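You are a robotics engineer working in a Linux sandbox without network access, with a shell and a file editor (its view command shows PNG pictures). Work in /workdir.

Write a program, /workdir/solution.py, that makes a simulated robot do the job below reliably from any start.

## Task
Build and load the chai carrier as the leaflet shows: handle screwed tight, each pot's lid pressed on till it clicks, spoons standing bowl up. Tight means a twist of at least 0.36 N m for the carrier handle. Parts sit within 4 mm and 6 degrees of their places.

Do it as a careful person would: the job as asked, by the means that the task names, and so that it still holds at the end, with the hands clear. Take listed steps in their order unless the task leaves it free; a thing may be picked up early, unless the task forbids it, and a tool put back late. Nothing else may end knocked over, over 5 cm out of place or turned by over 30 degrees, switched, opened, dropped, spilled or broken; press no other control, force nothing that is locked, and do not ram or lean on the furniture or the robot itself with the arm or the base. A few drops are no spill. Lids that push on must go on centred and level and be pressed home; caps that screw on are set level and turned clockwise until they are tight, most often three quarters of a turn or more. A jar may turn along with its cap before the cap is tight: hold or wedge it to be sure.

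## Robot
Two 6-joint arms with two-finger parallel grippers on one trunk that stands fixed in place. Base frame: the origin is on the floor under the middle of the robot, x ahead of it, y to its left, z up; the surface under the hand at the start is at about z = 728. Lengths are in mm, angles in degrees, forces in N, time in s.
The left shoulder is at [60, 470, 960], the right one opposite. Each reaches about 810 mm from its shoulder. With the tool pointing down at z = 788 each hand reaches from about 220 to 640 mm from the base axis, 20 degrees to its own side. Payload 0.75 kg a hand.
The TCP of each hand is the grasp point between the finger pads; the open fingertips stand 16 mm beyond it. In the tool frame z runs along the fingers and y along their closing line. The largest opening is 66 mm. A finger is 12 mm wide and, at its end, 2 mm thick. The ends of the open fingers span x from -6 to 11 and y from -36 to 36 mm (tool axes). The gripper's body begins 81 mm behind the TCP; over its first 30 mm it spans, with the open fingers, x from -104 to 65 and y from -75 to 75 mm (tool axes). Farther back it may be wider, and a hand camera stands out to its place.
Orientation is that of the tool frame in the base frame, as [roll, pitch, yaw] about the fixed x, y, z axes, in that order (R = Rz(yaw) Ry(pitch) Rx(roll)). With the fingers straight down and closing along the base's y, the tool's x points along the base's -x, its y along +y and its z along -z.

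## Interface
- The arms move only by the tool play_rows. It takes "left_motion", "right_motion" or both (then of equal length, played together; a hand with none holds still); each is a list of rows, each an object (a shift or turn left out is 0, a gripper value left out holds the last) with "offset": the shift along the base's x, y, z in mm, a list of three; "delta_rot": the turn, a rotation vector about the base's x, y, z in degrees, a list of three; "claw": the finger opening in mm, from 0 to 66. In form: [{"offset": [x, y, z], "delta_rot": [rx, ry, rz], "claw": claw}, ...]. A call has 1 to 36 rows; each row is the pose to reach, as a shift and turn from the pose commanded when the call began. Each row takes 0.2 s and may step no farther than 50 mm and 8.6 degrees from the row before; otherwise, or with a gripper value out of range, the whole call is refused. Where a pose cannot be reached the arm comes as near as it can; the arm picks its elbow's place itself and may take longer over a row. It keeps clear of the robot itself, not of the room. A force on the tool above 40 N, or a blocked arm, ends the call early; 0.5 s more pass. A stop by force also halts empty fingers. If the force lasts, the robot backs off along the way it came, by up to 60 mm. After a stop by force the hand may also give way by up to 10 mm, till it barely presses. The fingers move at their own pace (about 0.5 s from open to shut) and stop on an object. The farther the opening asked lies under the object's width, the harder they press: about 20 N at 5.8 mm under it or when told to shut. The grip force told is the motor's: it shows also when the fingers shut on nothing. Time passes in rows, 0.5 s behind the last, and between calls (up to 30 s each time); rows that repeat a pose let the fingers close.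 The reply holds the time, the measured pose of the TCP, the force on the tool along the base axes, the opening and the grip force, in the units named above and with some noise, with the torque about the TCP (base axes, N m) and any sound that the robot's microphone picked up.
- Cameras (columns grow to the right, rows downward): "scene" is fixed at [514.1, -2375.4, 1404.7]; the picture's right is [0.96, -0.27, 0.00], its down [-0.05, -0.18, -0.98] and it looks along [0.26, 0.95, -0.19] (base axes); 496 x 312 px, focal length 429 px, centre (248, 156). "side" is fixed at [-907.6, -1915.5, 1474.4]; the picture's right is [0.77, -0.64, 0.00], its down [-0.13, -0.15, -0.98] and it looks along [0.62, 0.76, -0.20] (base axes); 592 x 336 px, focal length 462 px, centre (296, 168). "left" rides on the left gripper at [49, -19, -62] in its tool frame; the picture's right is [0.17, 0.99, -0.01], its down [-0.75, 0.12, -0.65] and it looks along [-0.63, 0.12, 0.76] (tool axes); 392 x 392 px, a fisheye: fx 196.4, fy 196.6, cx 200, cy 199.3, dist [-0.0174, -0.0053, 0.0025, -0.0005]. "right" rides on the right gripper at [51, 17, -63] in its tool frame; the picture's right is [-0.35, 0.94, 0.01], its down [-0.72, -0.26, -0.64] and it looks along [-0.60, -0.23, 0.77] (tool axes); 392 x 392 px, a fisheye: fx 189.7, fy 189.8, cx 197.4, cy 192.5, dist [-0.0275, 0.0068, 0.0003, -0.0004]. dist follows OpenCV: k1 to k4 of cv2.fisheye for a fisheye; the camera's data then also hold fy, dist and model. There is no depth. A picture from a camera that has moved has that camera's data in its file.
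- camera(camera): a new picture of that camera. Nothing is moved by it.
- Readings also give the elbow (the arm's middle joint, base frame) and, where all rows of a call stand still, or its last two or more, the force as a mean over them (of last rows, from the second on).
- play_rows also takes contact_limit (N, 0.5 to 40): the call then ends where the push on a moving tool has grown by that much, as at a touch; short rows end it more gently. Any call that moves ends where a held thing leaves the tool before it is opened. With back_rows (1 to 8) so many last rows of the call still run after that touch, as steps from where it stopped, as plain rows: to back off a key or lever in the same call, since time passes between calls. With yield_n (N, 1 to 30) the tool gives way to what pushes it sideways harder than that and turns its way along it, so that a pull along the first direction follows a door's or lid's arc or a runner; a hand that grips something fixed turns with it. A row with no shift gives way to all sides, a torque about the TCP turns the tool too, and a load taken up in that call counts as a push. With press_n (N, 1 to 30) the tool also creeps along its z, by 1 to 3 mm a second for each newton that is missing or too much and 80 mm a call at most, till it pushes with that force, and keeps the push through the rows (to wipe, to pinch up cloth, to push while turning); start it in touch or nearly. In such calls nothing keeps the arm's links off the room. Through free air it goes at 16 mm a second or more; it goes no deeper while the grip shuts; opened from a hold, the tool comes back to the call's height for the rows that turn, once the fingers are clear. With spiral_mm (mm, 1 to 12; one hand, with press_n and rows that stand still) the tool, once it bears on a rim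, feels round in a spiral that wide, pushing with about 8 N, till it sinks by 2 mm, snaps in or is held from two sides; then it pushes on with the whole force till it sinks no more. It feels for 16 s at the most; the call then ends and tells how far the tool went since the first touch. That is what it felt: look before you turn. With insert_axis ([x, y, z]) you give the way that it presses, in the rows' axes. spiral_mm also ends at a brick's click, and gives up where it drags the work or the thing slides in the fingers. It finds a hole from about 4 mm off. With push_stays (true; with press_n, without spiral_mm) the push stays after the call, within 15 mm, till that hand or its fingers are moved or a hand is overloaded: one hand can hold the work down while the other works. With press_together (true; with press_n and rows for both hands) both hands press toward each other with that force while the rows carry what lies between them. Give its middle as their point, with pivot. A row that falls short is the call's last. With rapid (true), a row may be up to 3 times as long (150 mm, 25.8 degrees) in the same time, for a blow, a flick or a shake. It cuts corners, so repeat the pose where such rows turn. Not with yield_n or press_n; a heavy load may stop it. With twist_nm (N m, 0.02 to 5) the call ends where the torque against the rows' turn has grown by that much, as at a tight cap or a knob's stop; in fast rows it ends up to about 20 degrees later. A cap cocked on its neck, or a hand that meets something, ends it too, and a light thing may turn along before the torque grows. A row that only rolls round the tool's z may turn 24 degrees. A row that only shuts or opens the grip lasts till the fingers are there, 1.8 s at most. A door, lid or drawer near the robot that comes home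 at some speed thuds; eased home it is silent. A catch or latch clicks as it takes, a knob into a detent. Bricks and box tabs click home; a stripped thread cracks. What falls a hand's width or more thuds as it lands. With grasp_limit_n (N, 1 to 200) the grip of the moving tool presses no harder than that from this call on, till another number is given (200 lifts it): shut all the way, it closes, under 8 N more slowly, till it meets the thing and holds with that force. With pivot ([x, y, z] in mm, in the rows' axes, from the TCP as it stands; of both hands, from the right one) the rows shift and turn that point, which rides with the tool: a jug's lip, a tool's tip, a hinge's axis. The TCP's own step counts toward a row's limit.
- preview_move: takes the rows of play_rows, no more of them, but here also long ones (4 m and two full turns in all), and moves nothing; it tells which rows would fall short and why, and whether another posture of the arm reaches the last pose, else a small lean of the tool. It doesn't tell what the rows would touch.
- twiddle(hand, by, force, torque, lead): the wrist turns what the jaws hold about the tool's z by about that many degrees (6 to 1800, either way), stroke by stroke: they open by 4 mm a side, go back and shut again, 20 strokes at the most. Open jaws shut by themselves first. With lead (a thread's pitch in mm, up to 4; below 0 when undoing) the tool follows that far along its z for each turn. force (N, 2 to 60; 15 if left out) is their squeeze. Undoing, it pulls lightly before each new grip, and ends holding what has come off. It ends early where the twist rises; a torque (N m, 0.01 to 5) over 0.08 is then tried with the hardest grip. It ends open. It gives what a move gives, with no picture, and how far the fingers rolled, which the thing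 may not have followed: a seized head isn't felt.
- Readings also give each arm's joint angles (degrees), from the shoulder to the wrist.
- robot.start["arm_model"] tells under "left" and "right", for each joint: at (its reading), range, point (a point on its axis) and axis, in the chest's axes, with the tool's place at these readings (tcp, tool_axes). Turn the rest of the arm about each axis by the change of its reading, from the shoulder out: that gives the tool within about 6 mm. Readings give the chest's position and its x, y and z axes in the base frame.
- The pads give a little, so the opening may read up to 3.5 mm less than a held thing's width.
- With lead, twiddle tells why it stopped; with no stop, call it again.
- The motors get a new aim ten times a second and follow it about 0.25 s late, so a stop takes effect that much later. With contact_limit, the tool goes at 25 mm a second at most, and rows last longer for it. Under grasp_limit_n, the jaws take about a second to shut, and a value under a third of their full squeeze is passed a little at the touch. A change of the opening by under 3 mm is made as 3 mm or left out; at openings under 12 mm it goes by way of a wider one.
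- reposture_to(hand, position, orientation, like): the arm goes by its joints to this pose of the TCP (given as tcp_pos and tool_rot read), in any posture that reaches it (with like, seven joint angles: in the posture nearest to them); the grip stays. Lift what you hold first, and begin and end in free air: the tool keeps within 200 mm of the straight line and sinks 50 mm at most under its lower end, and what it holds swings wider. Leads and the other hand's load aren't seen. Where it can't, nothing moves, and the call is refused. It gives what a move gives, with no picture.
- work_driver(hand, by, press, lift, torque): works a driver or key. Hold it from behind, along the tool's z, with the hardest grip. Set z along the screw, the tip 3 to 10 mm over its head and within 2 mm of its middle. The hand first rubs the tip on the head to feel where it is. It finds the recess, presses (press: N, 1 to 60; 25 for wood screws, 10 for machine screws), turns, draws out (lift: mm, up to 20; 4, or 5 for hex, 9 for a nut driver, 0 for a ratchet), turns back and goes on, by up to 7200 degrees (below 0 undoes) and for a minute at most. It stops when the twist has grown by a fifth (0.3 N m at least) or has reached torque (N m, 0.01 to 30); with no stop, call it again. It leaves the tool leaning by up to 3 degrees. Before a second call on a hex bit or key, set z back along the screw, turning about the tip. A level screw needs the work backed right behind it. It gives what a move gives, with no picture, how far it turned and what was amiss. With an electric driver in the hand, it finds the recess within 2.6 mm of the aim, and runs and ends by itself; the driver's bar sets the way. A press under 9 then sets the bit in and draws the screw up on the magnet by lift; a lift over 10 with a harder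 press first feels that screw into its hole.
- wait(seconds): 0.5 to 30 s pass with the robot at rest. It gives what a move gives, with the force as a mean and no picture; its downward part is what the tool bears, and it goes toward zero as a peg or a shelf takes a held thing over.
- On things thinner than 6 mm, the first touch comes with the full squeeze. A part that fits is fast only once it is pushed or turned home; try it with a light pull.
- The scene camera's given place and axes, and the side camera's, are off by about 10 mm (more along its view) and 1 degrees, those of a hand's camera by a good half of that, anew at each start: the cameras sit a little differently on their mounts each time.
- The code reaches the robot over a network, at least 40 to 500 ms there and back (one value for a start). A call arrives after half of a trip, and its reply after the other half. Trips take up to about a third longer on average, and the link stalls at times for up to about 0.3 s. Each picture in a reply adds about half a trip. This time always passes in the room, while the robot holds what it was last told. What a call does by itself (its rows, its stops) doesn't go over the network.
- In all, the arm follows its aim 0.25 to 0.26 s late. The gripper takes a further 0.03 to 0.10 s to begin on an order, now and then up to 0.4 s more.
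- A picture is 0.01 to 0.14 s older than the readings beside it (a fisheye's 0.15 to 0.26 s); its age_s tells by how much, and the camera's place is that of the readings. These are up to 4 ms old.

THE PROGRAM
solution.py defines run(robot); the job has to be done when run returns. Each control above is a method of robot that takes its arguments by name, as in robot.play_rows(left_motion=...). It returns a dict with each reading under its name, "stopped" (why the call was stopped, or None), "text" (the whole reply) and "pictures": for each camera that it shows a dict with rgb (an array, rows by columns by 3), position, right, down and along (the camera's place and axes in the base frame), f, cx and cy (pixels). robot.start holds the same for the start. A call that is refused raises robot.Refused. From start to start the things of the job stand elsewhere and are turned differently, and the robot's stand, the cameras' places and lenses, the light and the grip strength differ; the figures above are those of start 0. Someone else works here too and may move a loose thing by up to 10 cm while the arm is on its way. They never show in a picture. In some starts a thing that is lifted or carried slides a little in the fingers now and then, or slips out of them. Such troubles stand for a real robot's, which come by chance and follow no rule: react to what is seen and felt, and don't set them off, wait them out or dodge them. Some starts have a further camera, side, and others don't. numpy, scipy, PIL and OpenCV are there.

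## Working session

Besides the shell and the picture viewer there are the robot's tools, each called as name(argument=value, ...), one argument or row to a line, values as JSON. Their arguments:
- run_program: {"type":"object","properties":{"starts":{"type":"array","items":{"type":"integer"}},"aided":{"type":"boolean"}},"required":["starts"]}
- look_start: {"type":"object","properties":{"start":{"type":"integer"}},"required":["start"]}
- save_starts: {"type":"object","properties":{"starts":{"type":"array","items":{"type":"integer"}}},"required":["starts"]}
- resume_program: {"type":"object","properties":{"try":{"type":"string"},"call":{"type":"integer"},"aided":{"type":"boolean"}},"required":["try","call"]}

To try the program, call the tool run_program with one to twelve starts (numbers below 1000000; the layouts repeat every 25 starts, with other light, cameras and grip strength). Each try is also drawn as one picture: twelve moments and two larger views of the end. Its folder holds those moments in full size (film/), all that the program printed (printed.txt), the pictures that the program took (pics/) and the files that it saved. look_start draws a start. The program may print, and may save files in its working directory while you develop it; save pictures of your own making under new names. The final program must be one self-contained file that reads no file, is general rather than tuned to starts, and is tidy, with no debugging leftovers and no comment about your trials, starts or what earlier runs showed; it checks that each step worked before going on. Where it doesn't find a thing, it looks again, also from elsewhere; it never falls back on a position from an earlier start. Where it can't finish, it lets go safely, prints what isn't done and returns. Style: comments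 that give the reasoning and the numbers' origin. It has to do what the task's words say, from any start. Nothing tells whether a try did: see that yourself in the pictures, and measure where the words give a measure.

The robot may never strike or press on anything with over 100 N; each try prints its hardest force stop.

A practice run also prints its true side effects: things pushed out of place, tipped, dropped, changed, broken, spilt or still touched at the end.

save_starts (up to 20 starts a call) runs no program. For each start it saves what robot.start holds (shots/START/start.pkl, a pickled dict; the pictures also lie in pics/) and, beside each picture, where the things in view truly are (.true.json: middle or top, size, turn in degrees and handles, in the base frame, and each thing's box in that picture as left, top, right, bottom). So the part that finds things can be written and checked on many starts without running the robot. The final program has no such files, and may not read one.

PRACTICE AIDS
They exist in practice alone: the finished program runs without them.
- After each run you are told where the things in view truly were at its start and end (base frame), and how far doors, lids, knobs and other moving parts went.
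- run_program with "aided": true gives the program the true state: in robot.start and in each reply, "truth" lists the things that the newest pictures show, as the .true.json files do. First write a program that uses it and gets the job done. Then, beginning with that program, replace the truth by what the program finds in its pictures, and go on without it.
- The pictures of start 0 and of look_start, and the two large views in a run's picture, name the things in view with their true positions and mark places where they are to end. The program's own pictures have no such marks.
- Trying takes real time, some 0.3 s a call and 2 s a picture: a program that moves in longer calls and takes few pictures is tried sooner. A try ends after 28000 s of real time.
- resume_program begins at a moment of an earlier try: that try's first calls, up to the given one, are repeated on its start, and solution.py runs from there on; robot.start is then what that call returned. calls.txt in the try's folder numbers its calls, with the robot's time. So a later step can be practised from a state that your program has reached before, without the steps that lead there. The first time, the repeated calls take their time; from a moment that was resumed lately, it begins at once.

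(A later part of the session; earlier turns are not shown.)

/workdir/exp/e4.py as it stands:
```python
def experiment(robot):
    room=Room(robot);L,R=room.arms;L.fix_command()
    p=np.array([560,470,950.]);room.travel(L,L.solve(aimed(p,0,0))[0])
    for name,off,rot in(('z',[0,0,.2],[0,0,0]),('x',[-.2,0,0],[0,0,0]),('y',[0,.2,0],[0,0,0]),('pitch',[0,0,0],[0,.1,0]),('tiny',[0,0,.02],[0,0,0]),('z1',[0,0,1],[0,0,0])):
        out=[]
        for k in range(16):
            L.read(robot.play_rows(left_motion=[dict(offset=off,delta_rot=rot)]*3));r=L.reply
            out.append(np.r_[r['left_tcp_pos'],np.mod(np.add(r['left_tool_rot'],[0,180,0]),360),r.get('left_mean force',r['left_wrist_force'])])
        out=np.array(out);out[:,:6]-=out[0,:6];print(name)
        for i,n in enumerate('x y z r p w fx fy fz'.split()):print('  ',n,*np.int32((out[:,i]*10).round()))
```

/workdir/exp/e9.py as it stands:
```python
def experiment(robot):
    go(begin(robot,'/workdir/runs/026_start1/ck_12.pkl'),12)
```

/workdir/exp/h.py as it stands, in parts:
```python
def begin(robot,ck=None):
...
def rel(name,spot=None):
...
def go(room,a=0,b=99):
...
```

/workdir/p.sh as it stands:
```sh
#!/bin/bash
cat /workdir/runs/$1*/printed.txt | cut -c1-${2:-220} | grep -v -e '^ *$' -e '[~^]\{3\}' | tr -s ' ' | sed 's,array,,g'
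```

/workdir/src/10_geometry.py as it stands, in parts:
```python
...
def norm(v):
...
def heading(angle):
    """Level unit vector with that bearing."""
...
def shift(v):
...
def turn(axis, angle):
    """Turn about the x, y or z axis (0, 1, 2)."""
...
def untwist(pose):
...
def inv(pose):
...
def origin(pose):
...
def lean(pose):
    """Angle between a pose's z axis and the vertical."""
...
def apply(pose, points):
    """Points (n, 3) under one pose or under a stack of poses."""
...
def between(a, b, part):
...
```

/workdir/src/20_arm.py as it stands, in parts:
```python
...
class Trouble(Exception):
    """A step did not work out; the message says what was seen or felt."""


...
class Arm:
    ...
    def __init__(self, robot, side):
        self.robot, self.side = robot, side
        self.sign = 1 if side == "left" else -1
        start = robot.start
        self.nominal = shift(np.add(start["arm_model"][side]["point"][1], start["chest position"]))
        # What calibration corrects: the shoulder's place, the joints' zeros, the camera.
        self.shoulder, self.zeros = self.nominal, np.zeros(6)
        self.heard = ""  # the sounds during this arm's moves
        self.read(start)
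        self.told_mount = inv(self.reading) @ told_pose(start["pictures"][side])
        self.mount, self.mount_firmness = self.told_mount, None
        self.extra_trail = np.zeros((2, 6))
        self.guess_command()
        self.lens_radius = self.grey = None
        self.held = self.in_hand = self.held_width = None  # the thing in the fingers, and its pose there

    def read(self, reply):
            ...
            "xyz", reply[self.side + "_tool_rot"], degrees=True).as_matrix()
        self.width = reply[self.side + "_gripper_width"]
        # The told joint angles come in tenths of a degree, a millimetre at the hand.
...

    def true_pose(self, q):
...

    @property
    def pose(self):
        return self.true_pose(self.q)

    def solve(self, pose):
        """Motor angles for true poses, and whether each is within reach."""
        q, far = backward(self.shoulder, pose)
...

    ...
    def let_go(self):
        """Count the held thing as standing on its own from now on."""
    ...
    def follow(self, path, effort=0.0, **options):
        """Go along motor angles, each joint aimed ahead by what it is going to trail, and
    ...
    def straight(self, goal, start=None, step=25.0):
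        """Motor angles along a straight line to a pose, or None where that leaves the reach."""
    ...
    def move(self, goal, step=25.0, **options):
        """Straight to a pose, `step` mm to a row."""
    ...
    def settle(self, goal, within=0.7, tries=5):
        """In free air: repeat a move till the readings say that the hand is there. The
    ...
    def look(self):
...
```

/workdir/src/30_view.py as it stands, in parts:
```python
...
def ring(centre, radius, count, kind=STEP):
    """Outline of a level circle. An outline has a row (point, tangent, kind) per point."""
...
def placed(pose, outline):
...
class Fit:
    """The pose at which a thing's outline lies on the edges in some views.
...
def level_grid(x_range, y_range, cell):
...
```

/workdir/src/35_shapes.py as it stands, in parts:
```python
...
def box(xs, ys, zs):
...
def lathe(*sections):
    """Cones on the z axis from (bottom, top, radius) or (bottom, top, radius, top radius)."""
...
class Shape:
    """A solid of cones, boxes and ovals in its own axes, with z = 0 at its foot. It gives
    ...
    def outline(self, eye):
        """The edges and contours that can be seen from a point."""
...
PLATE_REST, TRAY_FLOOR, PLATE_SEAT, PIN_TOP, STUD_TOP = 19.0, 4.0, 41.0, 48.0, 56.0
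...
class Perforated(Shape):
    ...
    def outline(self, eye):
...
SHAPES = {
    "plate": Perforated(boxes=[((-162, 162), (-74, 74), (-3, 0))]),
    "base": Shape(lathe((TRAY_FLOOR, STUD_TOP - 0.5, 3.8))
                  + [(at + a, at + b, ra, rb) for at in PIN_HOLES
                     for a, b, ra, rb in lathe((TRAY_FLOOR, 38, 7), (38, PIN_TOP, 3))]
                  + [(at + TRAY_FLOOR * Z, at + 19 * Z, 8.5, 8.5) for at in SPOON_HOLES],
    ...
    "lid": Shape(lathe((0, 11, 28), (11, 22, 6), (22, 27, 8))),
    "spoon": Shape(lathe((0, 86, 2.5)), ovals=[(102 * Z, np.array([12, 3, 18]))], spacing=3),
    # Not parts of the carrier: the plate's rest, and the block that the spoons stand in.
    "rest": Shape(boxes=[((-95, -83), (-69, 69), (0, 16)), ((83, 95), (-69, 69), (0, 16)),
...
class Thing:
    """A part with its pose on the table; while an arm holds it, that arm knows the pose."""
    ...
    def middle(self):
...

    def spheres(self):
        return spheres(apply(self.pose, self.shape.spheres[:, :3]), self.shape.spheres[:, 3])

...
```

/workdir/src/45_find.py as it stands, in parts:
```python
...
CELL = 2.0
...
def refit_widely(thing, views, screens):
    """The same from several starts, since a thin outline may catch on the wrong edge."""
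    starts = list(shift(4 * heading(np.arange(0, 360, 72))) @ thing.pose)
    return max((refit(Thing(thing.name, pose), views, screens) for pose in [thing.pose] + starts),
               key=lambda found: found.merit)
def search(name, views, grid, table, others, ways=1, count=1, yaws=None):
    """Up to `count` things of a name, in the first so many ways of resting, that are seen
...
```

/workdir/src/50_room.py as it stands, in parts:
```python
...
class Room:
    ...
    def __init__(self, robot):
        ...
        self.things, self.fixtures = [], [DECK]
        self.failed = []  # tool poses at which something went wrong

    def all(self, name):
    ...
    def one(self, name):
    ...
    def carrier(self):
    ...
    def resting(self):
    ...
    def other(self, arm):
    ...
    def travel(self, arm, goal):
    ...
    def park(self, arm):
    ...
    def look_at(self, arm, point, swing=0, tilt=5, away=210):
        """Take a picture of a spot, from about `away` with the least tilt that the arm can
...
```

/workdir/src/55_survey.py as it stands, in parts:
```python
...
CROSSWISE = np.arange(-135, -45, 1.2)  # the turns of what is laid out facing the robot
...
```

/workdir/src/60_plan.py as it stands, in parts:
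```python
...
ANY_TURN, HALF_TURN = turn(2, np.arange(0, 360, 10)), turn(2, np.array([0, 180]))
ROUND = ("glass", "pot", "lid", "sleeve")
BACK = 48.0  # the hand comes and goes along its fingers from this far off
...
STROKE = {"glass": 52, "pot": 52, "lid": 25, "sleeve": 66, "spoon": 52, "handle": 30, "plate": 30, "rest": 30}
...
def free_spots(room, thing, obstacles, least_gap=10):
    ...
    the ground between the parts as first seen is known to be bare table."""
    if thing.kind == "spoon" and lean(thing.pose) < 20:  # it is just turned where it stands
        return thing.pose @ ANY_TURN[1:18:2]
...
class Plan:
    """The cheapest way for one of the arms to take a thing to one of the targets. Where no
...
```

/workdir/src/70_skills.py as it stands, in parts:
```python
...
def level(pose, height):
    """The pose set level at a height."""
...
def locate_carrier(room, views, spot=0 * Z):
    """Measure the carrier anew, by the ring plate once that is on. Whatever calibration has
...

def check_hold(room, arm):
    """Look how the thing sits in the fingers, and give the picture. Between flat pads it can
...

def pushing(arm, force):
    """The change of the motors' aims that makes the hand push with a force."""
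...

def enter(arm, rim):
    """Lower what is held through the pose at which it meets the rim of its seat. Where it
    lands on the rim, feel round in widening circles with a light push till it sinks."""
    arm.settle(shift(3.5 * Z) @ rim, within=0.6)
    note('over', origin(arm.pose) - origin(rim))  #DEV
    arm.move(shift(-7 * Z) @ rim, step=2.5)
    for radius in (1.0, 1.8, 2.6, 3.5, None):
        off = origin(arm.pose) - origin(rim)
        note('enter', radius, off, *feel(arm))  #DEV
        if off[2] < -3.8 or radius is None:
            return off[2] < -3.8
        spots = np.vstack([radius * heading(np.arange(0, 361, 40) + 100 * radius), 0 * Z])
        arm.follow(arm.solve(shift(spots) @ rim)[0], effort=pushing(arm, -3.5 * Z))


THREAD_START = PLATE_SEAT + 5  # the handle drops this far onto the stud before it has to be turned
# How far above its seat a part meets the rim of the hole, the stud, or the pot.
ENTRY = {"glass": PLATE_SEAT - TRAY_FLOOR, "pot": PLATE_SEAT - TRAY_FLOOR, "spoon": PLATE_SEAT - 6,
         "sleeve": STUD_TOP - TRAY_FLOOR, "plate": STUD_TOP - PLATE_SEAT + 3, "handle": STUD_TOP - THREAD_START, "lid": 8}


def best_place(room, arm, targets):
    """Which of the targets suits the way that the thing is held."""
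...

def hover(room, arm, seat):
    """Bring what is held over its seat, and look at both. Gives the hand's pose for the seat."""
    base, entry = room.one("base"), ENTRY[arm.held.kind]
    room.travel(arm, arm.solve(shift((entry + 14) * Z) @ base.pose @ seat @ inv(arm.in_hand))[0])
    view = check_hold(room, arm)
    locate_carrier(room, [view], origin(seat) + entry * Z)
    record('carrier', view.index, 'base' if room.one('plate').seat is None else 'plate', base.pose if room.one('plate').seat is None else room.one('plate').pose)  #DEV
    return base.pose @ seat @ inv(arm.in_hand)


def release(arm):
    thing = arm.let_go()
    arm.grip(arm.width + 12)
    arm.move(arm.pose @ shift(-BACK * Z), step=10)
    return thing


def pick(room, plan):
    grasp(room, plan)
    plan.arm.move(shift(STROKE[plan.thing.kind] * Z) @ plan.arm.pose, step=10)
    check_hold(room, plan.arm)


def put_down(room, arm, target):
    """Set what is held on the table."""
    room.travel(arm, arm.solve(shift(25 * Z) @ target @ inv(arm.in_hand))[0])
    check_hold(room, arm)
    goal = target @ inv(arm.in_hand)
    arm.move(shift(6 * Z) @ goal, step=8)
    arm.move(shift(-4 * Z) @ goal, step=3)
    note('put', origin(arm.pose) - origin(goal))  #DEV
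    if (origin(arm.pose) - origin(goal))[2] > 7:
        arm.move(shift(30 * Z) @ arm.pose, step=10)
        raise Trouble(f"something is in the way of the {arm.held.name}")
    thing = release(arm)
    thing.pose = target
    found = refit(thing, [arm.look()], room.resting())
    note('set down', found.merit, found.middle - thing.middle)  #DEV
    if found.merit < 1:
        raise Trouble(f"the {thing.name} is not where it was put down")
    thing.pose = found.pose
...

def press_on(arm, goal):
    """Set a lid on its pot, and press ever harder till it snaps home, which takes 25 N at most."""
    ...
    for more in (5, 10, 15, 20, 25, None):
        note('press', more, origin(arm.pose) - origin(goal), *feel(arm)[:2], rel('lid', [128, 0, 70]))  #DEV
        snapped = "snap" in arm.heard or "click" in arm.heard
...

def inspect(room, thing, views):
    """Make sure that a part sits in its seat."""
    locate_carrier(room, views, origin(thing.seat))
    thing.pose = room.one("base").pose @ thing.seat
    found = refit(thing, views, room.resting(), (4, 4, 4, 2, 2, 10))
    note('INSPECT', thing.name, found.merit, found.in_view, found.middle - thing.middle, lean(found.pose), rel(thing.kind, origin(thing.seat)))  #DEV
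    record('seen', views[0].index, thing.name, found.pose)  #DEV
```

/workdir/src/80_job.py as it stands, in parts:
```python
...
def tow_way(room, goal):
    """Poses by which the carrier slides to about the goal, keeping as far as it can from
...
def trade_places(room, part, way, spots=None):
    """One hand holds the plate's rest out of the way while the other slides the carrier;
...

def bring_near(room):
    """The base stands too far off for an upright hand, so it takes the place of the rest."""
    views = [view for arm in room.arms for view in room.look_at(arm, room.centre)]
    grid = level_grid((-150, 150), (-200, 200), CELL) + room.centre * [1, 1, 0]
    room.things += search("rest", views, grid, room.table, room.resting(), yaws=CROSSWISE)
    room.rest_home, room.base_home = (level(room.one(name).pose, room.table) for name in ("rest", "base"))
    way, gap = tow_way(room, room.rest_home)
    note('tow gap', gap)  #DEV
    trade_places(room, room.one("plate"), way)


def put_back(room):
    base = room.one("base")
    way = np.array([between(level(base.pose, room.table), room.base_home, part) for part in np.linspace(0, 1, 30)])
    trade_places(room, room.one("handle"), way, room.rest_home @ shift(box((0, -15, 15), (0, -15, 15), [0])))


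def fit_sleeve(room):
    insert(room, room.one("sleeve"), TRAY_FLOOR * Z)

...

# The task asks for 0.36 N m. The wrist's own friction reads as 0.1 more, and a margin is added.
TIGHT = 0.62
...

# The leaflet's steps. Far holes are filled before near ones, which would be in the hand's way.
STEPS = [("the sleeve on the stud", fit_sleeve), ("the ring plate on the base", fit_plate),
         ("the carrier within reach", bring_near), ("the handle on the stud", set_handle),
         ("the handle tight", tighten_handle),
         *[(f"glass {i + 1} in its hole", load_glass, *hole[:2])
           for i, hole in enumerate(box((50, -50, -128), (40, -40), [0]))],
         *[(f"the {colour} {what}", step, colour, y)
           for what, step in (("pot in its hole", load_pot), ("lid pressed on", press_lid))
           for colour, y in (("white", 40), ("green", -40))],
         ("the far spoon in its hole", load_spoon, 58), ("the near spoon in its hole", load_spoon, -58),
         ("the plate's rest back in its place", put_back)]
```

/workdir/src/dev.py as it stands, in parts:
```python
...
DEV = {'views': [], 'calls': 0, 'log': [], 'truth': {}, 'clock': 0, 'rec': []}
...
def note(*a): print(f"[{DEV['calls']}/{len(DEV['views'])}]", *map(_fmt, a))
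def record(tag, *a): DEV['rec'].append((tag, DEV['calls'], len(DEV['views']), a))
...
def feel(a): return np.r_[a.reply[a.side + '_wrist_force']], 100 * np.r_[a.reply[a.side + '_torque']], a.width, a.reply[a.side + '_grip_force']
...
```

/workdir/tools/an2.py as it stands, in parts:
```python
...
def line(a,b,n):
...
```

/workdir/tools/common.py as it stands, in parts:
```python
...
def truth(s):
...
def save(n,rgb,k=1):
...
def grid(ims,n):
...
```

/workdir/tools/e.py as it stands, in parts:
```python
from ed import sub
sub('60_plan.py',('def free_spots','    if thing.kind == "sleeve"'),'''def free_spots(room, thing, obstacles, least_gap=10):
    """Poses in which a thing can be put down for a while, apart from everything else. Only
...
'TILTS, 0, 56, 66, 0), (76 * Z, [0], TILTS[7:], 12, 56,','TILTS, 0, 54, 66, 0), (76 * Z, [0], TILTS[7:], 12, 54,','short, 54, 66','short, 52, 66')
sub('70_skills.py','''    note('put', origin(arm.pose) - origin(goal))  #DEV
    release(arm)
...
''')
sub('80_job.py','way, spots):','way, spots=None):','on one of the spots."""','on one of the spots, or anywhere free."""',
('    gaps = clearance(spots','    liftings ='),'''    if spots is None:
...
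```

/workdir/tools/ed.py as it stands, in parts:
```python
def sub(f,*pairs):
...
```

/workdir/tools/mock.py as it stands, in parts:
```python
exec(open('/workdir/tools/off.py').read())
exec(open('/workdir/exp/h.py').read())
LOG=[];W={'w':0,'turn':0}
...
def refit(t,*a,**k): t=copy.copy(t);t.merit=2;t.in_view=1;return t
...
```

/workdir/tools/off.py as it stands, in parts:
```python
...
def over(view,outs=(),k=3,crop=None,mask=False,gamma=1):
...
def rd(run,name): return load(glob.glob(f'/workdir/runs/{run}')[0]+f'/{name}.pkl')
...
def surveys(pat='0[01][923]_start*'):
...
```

View /workdir/view/a.png

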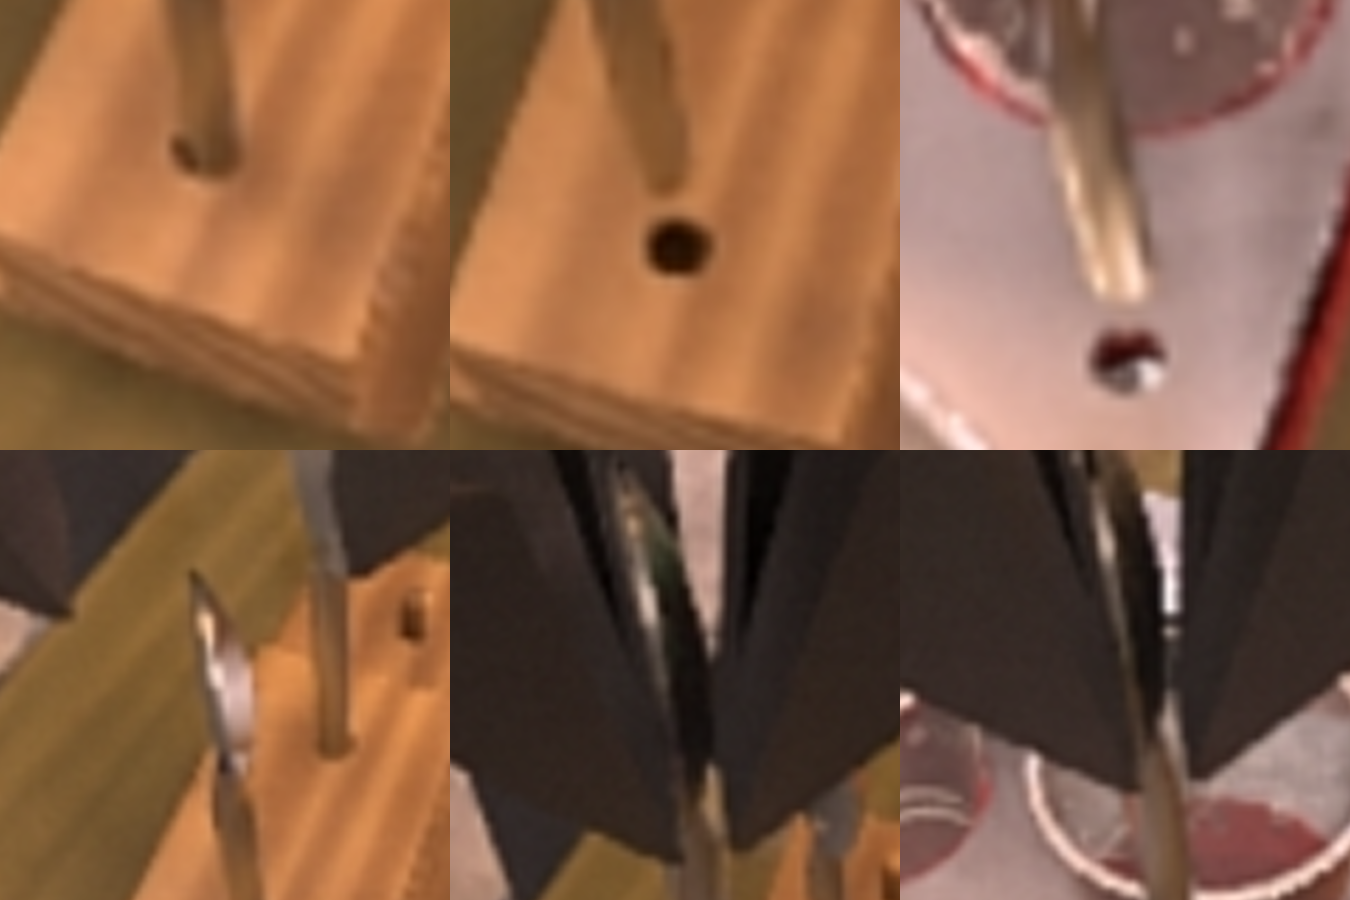

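```bash
cd /workdir/tools && cat > t23.py <<'E'
from off import *
V=rd('028*','views');R=rd('028*','rec');_,(room,_)=rd('028*','ck_15')
SHAPES['spoon']=Shape(lathe((0, 86, 2.5)), ovals=[(102 * Z, np.array([12, 3, 18]))], lines=[ring(0*Z,2.5,40)], spacing=5)
for t in room.things: t.shape=SHAPES[t.kind]
sp=min(room.all('spoon'),key=lambda t:t.middle[1]);bl=room.one('block');v=V[16]
print('in block',apply(inv(bl.pose)@sp.pose,30*Z),lean(sp.pose))
b=refit(bl,[v],room.resting());print(b.merit,untwist(inv(bl.pose)@b.pose),b.middle)
sp.pose=b.pose@inv(bl.pose)@sp.pose;bl.pose=b.pose
f=refit(sp,[v],room.resting(),(.3,.3,.3,1.5,1.5,8),apply(sp.pose,20*Z));print(f.merit,f.middle,lean(f.pose),apply(inv(bl.pose)@f.pose,[30*Z,102*Z]))
ol=lambda P,v,k='spoon':placed(P,SHAPES[k].outline(apply(inv(P),v.eye)))
ims=[cv2.resize(over(v,[ol(f.pose,v),ol(b.pose,v,'block')],k=4,crop=(f.middle,60)).copy(),(500,500))]
q=[a[3] for tag,c,_,a in R if tag=='follow' and c<=658][-1];ih=inv(v.arm.true_pose(q))@f.pose
for v in V[17:19]:
    res=[]
    for sw,rx in [(s,0) for s in (0,2.5,-2.5,5,-5,8,-8)]:
        fit=Fit(SHAPES['spoon'].outline,v.tool@turn(1,sw)@turn(0,rx)@ih,[v],(.2,1,.2,3,3,.3),(4,3,2,2),about=v.tool);res.append(fit)
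        print(v.index,sw,round(fit.share,2),fit.count,untwist(inv(v.tool)@fit.pose@inv(ih)),apply(fit.pose,60*Z))
    fit=max(res,key=lambda f:f.share)
    ims.append(cv2.resize(over(v,[ol(fit.pose,v),ol(v.tool@ih,v)],k=6,crop=(apply(fit.pose,30*Z),40)).copy(),(500,500)))
save('a',grid(ims,3))
E
python3 t23.py
```

```text
in block [22.4   0.34 36.08] 1.77290745049843
1.671220158956137 [-1.42 -0.59  0.19  0.01 -0.   -0.37] [ 339.   -314.75  744.7 ]
1.4500751842151989 [ 349.19 -366.78  792.7 ] 3.108245913214706 [[ 22.81   0.74  36.  ]
 [ 23.26   4.65 107.89]]
17 0 0.81 80 [ 0.01  1.78  0.06  1.73 -0.55 -0.02] [ 348.91 -366.4   843.9 ]
17 2.5 0.84 81 [0.01 1.77 0.08 1.57 3.99 0.02] [ 351.08 -369.67  843.71]
17 -2.5 0.81 79 [ 0.03  1.73  0.12  1.69 -0.57 -0.05] [ 348.92 -366.37  843.84]
17 5 0.83 81 [0.   1.79 0.06 1.59 4.   0.05] [ 351.08 -369.68  843.73]
17 -5 0.47 74 [ 0.    0.43  0.01  0.3  -4.63 -0.02] [ 347.   -363.45  844.33]
17 8 0.58 85 [0.01 1.7  0.06 1.41 9.13 0.08] [ 353.61 -373.34  843.91]
17 -8 0.48 76 [ 0.03  0.61  0.22  0.44 -4.55 -0.03] [ 346.97 -363.53  844.12]
18 0 0.79 81 [-0.01  1.6   0.02  1.19 -0.41 -0.02] [434.93 -28.69 850.52]
18 2.5 0.68 79 [-0.    0.62  0.01  0.4   3.16  0.01] [436.77 -31.2  850.49]
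18 -2.5 0.79 81 [ 0.01  1.6   0.08  1.18 -0.43 -0.05] [434.91 -28.69 850.45]
18 5 0.69 80 [-0.    0.72  0.05  0.43  3.2   0.02] [436.72 -31.27 850.45]
18 -5 0.69 77 [ 0.01  1.94  0.07  1.87 -4.5  -0.1 ] [433.34 -25.54 850.73]
18 8 0.45 82 [-0.01  1.14  0.02  0.63  6.77  0.03] [438.08 -34.04 850.68]
18 -8 0.71 76 [-0.    1.78  0.03  1.22 -8.96 -0.11] [431.05 -22.46 851.32]
```

View /workdir/view/a.png

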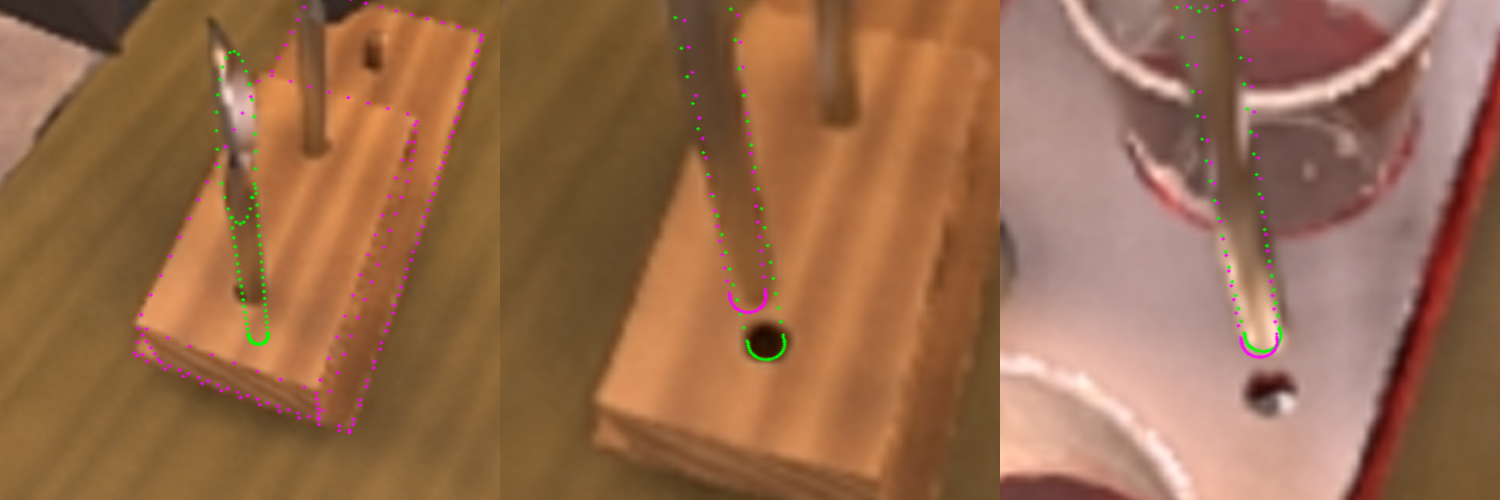

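```bash
cd /workdir/tools && python3 - <<'E'
from off import *
for d in surveys():
    L=rd(d,'log');old=None;pos=None
    for c,name,kw,r in L:
        if 'left_tcp_pos' in r: pos=(r['left_tcp_pos'],r['right_tcp_pos'])
        if 'truth' not in r: continue
        T=r['truth']
        if old:
            for t in T:
                same=[o for o in old if o['name']==t['name']]
                if same and len(same)==len([x for x in T if x['name']==t['name']]) and all(norm(np.subtract(o['centre'],t['centre']))>6 for o in same):
                    o=[o for o in same if all(norm(np.subtract(o['centre'],n['centre']))>6 for n in T if n['name']==t['name'])][0]
                    print(d,c,r.get('clock'),t['name'],o['centre'],o['yaw'],'->',t['centre'],t['yaw'],t['tilt'],[round(norm(np.subtract(p,o['centre']))) for p in pos])
        old=T
for s,n in((9,'spoon'),(21,'plate'),(3,'handle')): print(s,[(t['name'],t['centre'],t['yaw'],t['tilt']) for t in truth(s) if n in t['name']])
E
```

```text
9 [('stirring spoon', [299.0, -287.0, 789.0], -179.0, 2), ('stirring spoon', [324.0, -320.0, 789.0], 131.0, 0)]
21 [('ring plate', [395.0, -22.0, 734.0], 64.0, 0)]
3 [('carrier handle', [276.0, -210.0, 810.0], -129.0, 0)]
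```

```bash
cd /workdir && python3 - <<'E'
import sys;sys.path.insert(0,'tools')
from ed import sub
sub('35_shapes.py','''    "spoon": Shape(lathe((0, 86, 2.5)), ovals=[(102 * Z, np.array([12, 3, 18]))], spacing=3),''',
'''    "spoon": Shape(lathe((0, 86, 2.5)), ovals=[(102 * Z, np.array([12, 3, 18]))],
                   lines=[ring(0, 2.5, 40)]),  # its tip is small, but counts much''')
sub('20_arm.py','''    """A step did not work out; the message says what was seen or felt."""
''','''    """A step did not work out; the message says what was seen or felt."""
''','''        self.held = self.in_hand = self.held_width = None  # the thing in the fingers, and its pose there
''','''        # The thing in the fingers, its pose and width there, and the pose it was taken from.
        self.held = self.in_hand = self.held_width = self.taken_from = None
''')
sub('70_skills.py',('def check_hold','def pushing'),'''def check_hold(arm):
    """Look how the thing sits in the fingers, and give the picture. Between flat pads it can
    slide, or swing about the closing line. What hangs from them seldom swings, and one view
    tells its lean poorly; so a slip counts only if clearly more outline fits with it."""
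    view, thing = arm.look(), arm.held
    record('prior', view.index, thing.name, view.tool @ arm.in_hand)  #DEV
    slack, slips = (4, 0.8, 4, 1.5, 5, 1.5), [(0, 0), (6, 0), (0, 8), (0, -8), (13, 0), (4, 18), (4, -18)]
    if thing.kind == "spoon":  # seen edge on, it shows only where its tip points
        slack, slips = (0.2, 1, 0.2, 3, 3, 0.3), [(0, swing) for swing in (-4, 4, -8, 8, -13, 13)]

    def fitted(slide, swing, slack):
        guess = shift(-slide * Z) @ view.tool @ turn(1, swing) @ arm.in_hand
        return Fit(thing.shape.outline, guess, [view], slack, (6, 4, 3, 2, 2)[thing.kind == "spoon":], about=view.tool)

    best = fitted(0, 0, (2, 0.8, 2, 0.1, 0.1, 0.1) if thing.kind in ROUND else slack)
    for slip in slips:
        fit = fitted(*slip, slack)
        if fit.share > best.share + (0.03 if thing.kind in ("plate", "handle") else 0.12):
            best = fit
    note('hold', thing.name, best.share, best.count, untwist(inv(view.tool) @ best.pose @ inv(arm.in_hand)), arm.width)  #DEV
    if best.share > 0.4:
        arm.in_hand = inv(view.tool) @ best.pose
    thing.pose = view.tool @ arm.in_hand
    record('hold', view.index, thing.name, thing.pose)  #DEV
    return view


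def look_closely(room, arm, thing):
    """Make sure that a thing is where it is thought to be, and measure it anew."""
    views, slack, about = [arm.look()], None, None
    if thing.stands_in_hole:  # the block shows its place better than the thin spoon does
        block = room.one("block")
        found = refit(block, views, room.resting())
        if found.merit > 1:
            for standing in [spoon for spoon in room.loose("spoon") if spoon.stands_in_hole] + [block]:
                standing.pose = found.pose @ inv(block.pose) @ standing.pose
        slack, about = (0.3, 0.3, 0.3, 1.2, 1.2, 8), apply(thing.pose, 20 * Z)
    found = refit(thing, views, room.resting(), slack, about)
    if found.merit < 1.4 and not thing.stands_in_hole:
        found = refit_widely(thing, views, room.resting())
    note('seen', thing.name, found.merit, untwist(shift(-thing.middle) @ found.pose @ inv(thing.pose) @ shift(thing.middle)))  #DEV
    record('seen', views[0].index, thing.name, found.pose)  #DEV
    if found.merit < 1:
        raise Trouble(f"the {thing.name} is not where it should be")
    thing.pose = found.pose


def grasp(room, plan):
    """Go to a thing, look once more, and close the fingers on it."""
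    thing, arm, grip = plan.thing, plan.arm, plan.grip
    note('PLAN', thing.name, arm.side, plan.final, plan.cost, 180 - lean(thing.pose @ grip), 180 - lean(plan.target @ grip), origin(grip), origin(plan.target))  #DEV
    room.in_work = thing
    if plan.cost == np.inf:
        raise Trouble(f"no hand can get at the {thing.name}")
    if not room.other(arm).held:
        room.park(room.other(arm))
    arm.grip(plan.opening)
    room.travel(arm, arm.solve(thing.pose @ grip @ shift(-BACK * Z))[0])
    look_closely(room, arm, thing)
    goal = thing.pose @ grip
    arm.settle(goal @ shift(-36 * Z), within=1.5)
    arm.move(goal, step=8)
    arm.settle(goal, within=1.2, tries=2)
    note('at', untwist(inv(goal) @ arm.pose))  #DEV
    if norm(origin(arm.pose) - origin(goal)) > 7:
        raise Trouble(f"the fingers met something on their way to the {thing.name}")
    width = arm.grip(0)
    note('width', width, untwist(inv(goal) @ arm.pose))  #DEV
    if not max(plan.width - 5, 1.5) < width < plan.width + 4:
        raise Trouble(f"the fingers closed to {width} mm on the {thing.name}")
    arm.held, arm.held_width, arm.in_hand, arm.taken_from = thing, width, inv(arm.pose) @ thing.pose, thing.pose
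    arm.in_hand[1, 3] = inv(plan.grip)[1, 3]  # the fingers have centred it


''',('def enter','THREAD_START'),'''def enter(arm, rim):
    """Lower what is held through the pose at which it meets the rim of its seat. Where it
    lands on the rim, feel round in widening circles with a light push till it sinks. A spoon
    would only swing in the fingers if its tip were dragged."""
    arm.settle(shift(3.5 * Z) @ rim, within=0.6)
    note('over', origin(arm.pose) - origin(rim))  #DEV
    arm.move(shift(-7 * Z) @ rim, step=2.5)
    for radius in (None,) if arm.held.kind == "spoon" else (1.0, 1.8, 2.6, 3.5, 4.5, None):
        off = origin(arm.pose) - origin(rim)
        note('enter', radius, off, *feel(arm)[:1])  #DEV
        if off[2] < -3.8 or radius is None:
            break
        spots = np.vstack([radius * heading(np.arange(0, 361, 40) + 100 * radius), 0 * Z])
        arm.follow(arm.solve(shift(spots + off[2] * Z) @ rim)[0], effort=pushing(arm, -4 * Z))
    if off[2] > 0:  # it met the rim early, so it hangs that much lower than was thought
        arm.in_hand = inv(arm.pose) @ shift(-(off[2] + 1) * Z) @ arm.pose @ arm.in_hand
    return off[2] < -3.8


''',('def hover','def press_on'),'''def hover(room, arm, seat):
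    """Bring what is held over its seat, and look at both. Gives the hand's pose for the seat."""
    base, entry = room.one("base"), ENTRY[arm.held.kind]
    room.travel(arm, arm.solve(shift((entry + 14) * Z) @ base.pose @ seat @ inv(arm.in_hand))[0])
    view = check_hold(arm)
    if not locate_carrier(room, [view], origin(seat) + entry * Z):
        raise Trouble("the carrier is not where it was")
    record('carrier', view.index, 'base' if room.one('plate').seat is None else 'plate', base.pose if room.one('plate').seat is None else room.one('plate').pose)  #DEV
    return base.pose @ seat @ inv(arm.in_hand)


def release(arm):
    """Open a little and draw the fingers back, as far as the arm can."""
    if arm.held:
        arm.let_go()
    arm.grip(arm.width + 12)
    for back in (BACK, BACK * 0.7, BACK * 0.4):
        path = arm.straight(arm.pose @ shift(-back * Z), step=10)
        if path:
            arm.follow(path)
            break


def pick(room, plan):
    grasp(room, plan)
    plan.arm.move(shift(STROKE[plan.thing.kind] * Z) @ plan.arm.pose, step=10)
    check_hold(plan.arm)


# Where the hand aims at each try at a hole: twice where it is seen, then round about that.
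AIMS = [0 * Z, 0 * Z, *(2.2 * heading(np.array([0, 180, 90, 270])))]


def put_down(room, arm, target):
    """Set what is held on the table, or a spoon back into its block."""
    thing = arm.held
    depth = 30 * (thing.kind == "spoon" and lean(target) < 20)
    for aim in AIMS if depth else AIMS[:1]:
        room.travel(arm, arm.solve(shift((depth + 20) * Z) @ target @ inv(arm.in_hand))[0])
        check_hold(arm)
        goal = shift(aim) @ target @ inv(arm.in_hand)
        if not depth or enter(arm, shift(depth * Z) @ goal):
            arm.move(shift(6 * Z) @ goal, step=8)
            arm.move(shift(-4 * Z) @ goal, step=3)
        note('put', origin(arm.pose) - origin(goal))  #DEV
        if (origin(arm.pose) - origin(goal))[2] < 7:
            release(arm)
            thing.pose = target
            return look_closely(room, arm, thing)
        arm.move(shift(20 * Z) @ arm.pose, step=10)
    raise Trouble(f"something is in the way of the {thing.name}")


def fetch(room, thing, seats):
    """Take a part, by way of other spots if need be, in a grip that suits one of the seats.
    Gives the arm and that seat."""
    base = room.one("base")
    for _ in range(4):
        plan = Plan(room, thing, base.pose @ seats, relay=thing.kind != "plate")
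        if plan.final:
            pick(room, plan)
            return plan.arm, inv(base.pose) @ best_place(room, plan.arm, base.pose @ seats)
        if thing.stands_in_hole:
            spin = inv(thing.pose) @ plan.target
            grasp(room, plan)
            plan.arm.move(thing.pose @ spin @ inv(plan.arm.in_hand))
            release(plan.arm)
        else:
            pick(room, plan)
            put_down(room, plan.arm, plan.target)
    raise Trouble(f"no grip on the {thing.name} leads to its place")


def choose(room, name, targets):
    """Of like parts that suit the targets about equally, one from the right: the glasses'
    holes that are left for later are hard to reach from there."""
    loose = room.loose(name)
    if not loose:
        raise Trouble(f"no loose {name} is to be seen")
    return loose[0] if len(loose) == 1 else min(
        loose, key=lambda thing: min(Plan(room, thing, targets).cost, 9) + thing.middle[1] / 200)


def insert(room, name, spot):
    """Fetch a part and lower it into its seat at a spot of the carrier."""
    if any(thing.seat is not None and norm(origin(thing.seat) - spot) < 1 for thing in room.all(name)):
        return
    seats = shift(spot) @ (HALF_TURN if name == "plate" else ANY_TURN)
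    thing = choose(room, name, room.one("base").pose @ seats)
    arm, seat = fetch(room, thing, seats)
    for aim in AIMS:
        goal = shift(aim) @ hover(room, arm, seat)
        rim = shift(ENTRY[thing.kind] * Z) @ goal
        if thing.kind == "lid":
            home = press_on(arm, goal)
        else:
            if enter(arm, rim):
                arm.move(shift(-3 * Z) @ goal, step=6)
            home = (origin(arm.pose) - origin(goal))[2] < max(3.5, 0.2 * ENTRY[thing.kind])
        note('down', home, origin(arm.pose) - origin(goal), rel(thing.kind, spot))  #DEV
        if home:
            thing.seat = seat
            release(arm)
            return inspect(room, thing, [arm.look()])
        arm.move(shift(14 * Z) @ rim, step=8)
    raise Trouble(f"the {thing.name} does not go into its place")


''',('def inspect',''),'''def inspect(room, thing, views):
    """Make sure that a part which was felt to go home also sits in its seat, within the
    task's 4 mm and 6 degrees. One that is clearly seen out of it counts as loose again."""
    locate_carrier(room, views, origin(thing.seat))
    thing.pose = room.one("base").pose @ thing.seat
    seated = refit(thing, views, room.resting(), (0.5, 0.5, 0.5, 0.3, 0.3, 10), reaches=(3, 2))
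    found = refit(thing, views, room.resting(), (5, 5, 5, 4, 4, 10))
    note('INSPECT', thing.name, seated.merit, found.merit, found.in_view, found.middle - thing.middle, lean(found.pose), rel(thing.kind, origin(thing.seat)))  #DEV
    record('seen', views[0].index, thing.name, found.pose)  #DEV
    if found.merit > max(1.2, 1.6 * seated.merit) and (norm(found.middle - thing.middle) > 4 or lean(found.pose) > 6):
        thing.pose, thing.seat = found.pose, None
        raise Trouble(f"the {thing.name} does not sit in its place")


''')
sub('35_shapes.py','''    def spheres(self):
        return spheres(apply''','''    @property
    def stands_in_hole(self):
        return self.kind == "spoon" and lean(self.pose) < 20

    def spheres(self):
        return spheres(apply''')
sub('60_plan.py','if thing.kind == "spoon" and lean(thing.pose) < 20:  #','if thing.stands_in_hole:  #')
sub('50_room.py','''        self.failed = []  # tool poses at which something went wrong
''','''        self.homes = {}  # where the things stood that are moved only for a while
        self.in_work = None  # the thing that was handled last
        self.failed = []  # tool poses at which something went wrong
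''')
sub('45_find.py','''    return max((refit(Thing(thing.name, pose), views, screens) for pose in [thing.pose] + starts),''','''    screens = [screen for screen in screens if screen is not thing]
    return max((refit(Thing(thing.name, pose), views, screens) for pose in [thing.pose] + starts),''')
sub('80_job.py',('def bring_near','# The task asks for'),'''def bring_near(room):
    """The base stands too far off for an upright hand, so it takes the place of the rest."""
    if not room.homes:
        views = [view for arm in room.arms for view in room.look_at(arm, room.centre)]
        grid = level_grid((-150, 150), (-200, 200), CELL) + room.centre * [1, 1, 0]
        room.things += search("rest", views, grid, room.table, room.resting(), yaws=CROSSWISE)
        room.homes = {name: level(room.one(name).pose, room.table) for name in ("rest", "base")}
    way, gap = tow_way(room, room.homes["rest"])
    note('tow gap', gap)  #DEV
    trade_places(room, room.one("plate"), way)


def put_back(room):
    base = room.one("base")
    way = np.array([between(level(base.pose, room.table), room.homes["base"], part) for part in np.linspace(0, 1, 30)])
    trade_places(room, room.one("handle"), way, room.homes["rest"] @ shift(box((0, -15, 15), (0, -15, 15), [0])))


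''',("# The leaflet's steps",''),'''# The leaflet's steps. Far holes are filled before near ones, which would be in the hand's way.
POTS = (("white", 40), ("green", -40))
STEPS = [
    ("the sleeve on the stud", insert, "sleeve", TRAY_FLOOR * Z),
    ("the ring plate on the base", insert, "plate", PLATE_SEAT * Z),
    ("the carrier within reach", bring_near),
    ("the handle on the stud", insert, "handle", THREAD_START * Z),
    ("the handle tight", tighten_handle),
    *[(f"glass {i + 1} in its hole", insert, "glass", spot)
      for i, spot in enumerate(box((50, -50, -128), (40, -40), [TRAY_FLOOR]))],
    *[(f"the {colour} pot in its hole", insert, colour + " pot", [128, y, TRAY_FLOOR]) for colour, y in POTS],
    *[(f"the {colour} lid pressed on", insert, colour + " lid", [128, y, 66]) for colour, y in POTS],
    *[(f"the {which} spoon in its hole", insert, "spoon", [0, y, 6]) for which, y in (("far", 58), ("near", -58))],
    ("the plate's rest back in its place", put_back),
]


''')
sub('exp/h.py',"    for t in room.things: t.shape","    if not hasattr(room,'homes'): room.homes={'rest':room.rest_home,'base':room.base_home}\n    for t in room.things: t.shape","<55]","<30]")
open('exp/e9.py','w').write('''def experiment(robot):
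    go(begin(robot,'/workdir/runs/028_start1/ck_15.pkl'),15)
''')
E
sed -i "s/, rel('lid', \[128, 0, 70\]))/)/" src/70_skills.py
./build.sh exp/h.py exp/e9.py
```

```text
(no output)
```

resume_program(
  try="028_start1",
  call=651,
  aided=true,
)

```text
start 1: the program ran to its end; ended at 1063 s after 64 calls; force stops 0; side effects: chai spoon1 is still touched; picture: runs/029_start1/film.png
truly, at the start (base frame, mm): carrier base middle [566.0, -40.0, 757.0], turned -84.0 degrees; spacer sleeve middle [516.0, -291.0, 746.0], turned -34.0 degrees; ring plate middle [379.0, -43.0, 746.0], turned 92.0 degrees; cutting glass middle [344.0, 206.0, 771.0], turned -131.0 degrees; cutting glass middle [715.0, -369.0, 771.0], turned -26.0 degrees; cutting glass middle [532.0, 194.0, 771.0], turned 2.0 degrees; cutting glass middle [480.0, 296.0, 771.0], turned -136.0 degrees; cutting glass middle [419.0, -254.0, 771.0], turned -137.0 degrees; cutting glass middle [610.0, 317.0, 771.0], turned 9.0 degrees; white sugar pot middle [645.0, 257.0, 764.0], turned -180.0 degrees; green fennel pot middle [300.0, 313.0, 764.0], turned -36.0 degrees; stirring spoon middle [345.0, -321.0, 795.0], turned -37.0 degrees; stirring spoon middle [352.0, -362.0, 795.0], turned -47.0 degrees; carrier handle middle [347.0, -403.0, 740.0], turned 73.0 degrees; white pot lid middle [477.0, -378.0, 742.0], turned -88.0 degrees; green pot lid middle [654.0, -319.0, 742.0], turned 172.0 degrees
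truly, at the end (base frame, mm): carrier base middle [380.0, -28.0, 757.0], turned -89.0 degrees; ring plate middle [380.0, -29.0, 769.0], turned 91.0 degrees; cutting glass middle [339.0, 21.0, 776.0], turned 60.0 degrees; cutting glass middle [422.0, -77.0, 776.0], turned 84.0 degrees; cutting glass middle [419.0, 22.0, 776.0], turned -137.0 degrees; cutting glass middle [417.0, 99.0, 776.0], turned -164.0 degrees; cutting glass middle [341.0, -78.0, 776.0], turned 64.0 degrees; cutting glass middle [338.0, 97.0, 776.0], turned -11.0 degrees; white sugar pot middle [424.0, -157.0, 769.0], turned 118.0 degrees; green fennel pot middle [343.0, -160.0, 769.0], turned 15.0 degrees; stirring spoon middle [345.0, -319.0, 795.0], turned -36.0 degrees; stirring spoon middle [440.0, -27.0, 848.0], turned -58.0 degrees; carrier handle middle [380.0, -28.0, 841.0], turned -167.0 degrees; white pot lid middle [424.0, -157.0, 808.0], turned -51.0 degrees; green pot lid middle [343.0, -160.0, 808.0], turned -97.0 degrees; plate rest middle [559.0, 20.0, 737.0], turned -84.0 degrees
```

```bash
cd /workdir && ./p.sh 029 170 | grep -v -e '] at ' -e '] width' -e '] carrier'
```

```text
[651/0] PLAN spoon right True 1.25 13.27 14.0 [ 0.7 0. 109.4] [435.9 -32.1 734.2]
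[654/1] seen spoon 1.33 [ 0.8 0. -0. -0. 1. -1.1]
[660/2] hold spoon 0.87 92 [0. 1.6 0. 1.6 3.6 0.1] 4.3
[663/3] hold spoon 0.67 91 [-0. 0.5 0. 0.6 -0.5 0. ] 4.3
[668/3] over [-0. -3.2 2.9]
[669/3] enter None [-0.1 -1.3 -1.7] [-1. -4. 10.1]
[669/3] down False [-0.1 -1.3 33.3] [(([-1., 56.]), 41.0, 3)]
[672/4] hold spoon 0.6 93 [ 0. -0.1 0. -1. 1.3 0. ] 4.3
[677/4] over [-2.4 -1.2 1.3]
[678/4] enter None [ 0.3 0.2 -1.6] [-2.9 -2.5 8.4]
[678/4] down False [ 0.3 0.2 33.4] [(([-4. , 57.1]), 41.0, 2)]
[681/5] hold spoon 0.72 93 [-0. 0. -0. -0.1 0.6 0. ] 4.3
[686/5] over [-2.5 -2.4 -1.6]
[687/5] enter None [ 0.7 -0.5 -2.2] [ 5.8 4.4 12.7]
[687/5] down False [ 0.7 -0.5 32.8] [(([-3. , 59.1]), 41.0, 3)]
[690/6] hold spoon 0.78 91 [ 0. 0.4 0. 0.8 -4. -0. ] 4.3
[695/6] over [ 1.8 -0.2 5.9]
[696/6] enter None [ 1.2 -1.5 -2. ] [ 9.1 5.9 11.9]
[696/6] down False [ 1.2 -1.5 33. ] [(([ 2., 58.]), 41.0, 3)]
[699/7] hold spoon 0.77 91 [ 0. -0.2 0. 0. 1.4 0. ] 4.3
[704/7] over [-0.3 -0.2 4.4]
[705/7] enter None [ 2.4 1.2 -1.7] [16.2 14.7 13.9]
[705/7] down False [ 2.4 1.2 33.3] [(([-3.9, 61.1]), 41.0, 2)]
[708/8] hold spoon 0.76 92 [ 0. -0.2 0. -0.2 0.3 0. ] 4.3
[713/8] over [-0.9 -0.6 3.1]
[714/8] enter None [ 1.8 2.3 -2.7] [12.7 12.4 12.1]
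[714/8] down False [ 1.8 2.3 32.3] [(([ 0., 60.]), 41.0, 3)]
Traceback (most recent call last):
 File "solution.py", line 1963, in run
 try: experiment(Spy(robot))
 File "solution.py", line 1991, in experiment
 go(begin(robot,'/workdir/runs/028_start1/ck_15.pkl'),15)
 File "solution.py", line 1989, in go
 step(room,*args);checkpoint(str(i+1),(room,None))
 File "solution.py", line 1706, in insert
 raise Trouble(f"the {thing.name} does not go into its place")
<run_path>.Trouble: the spoon does not go into its place
real 91 cpu 2
```

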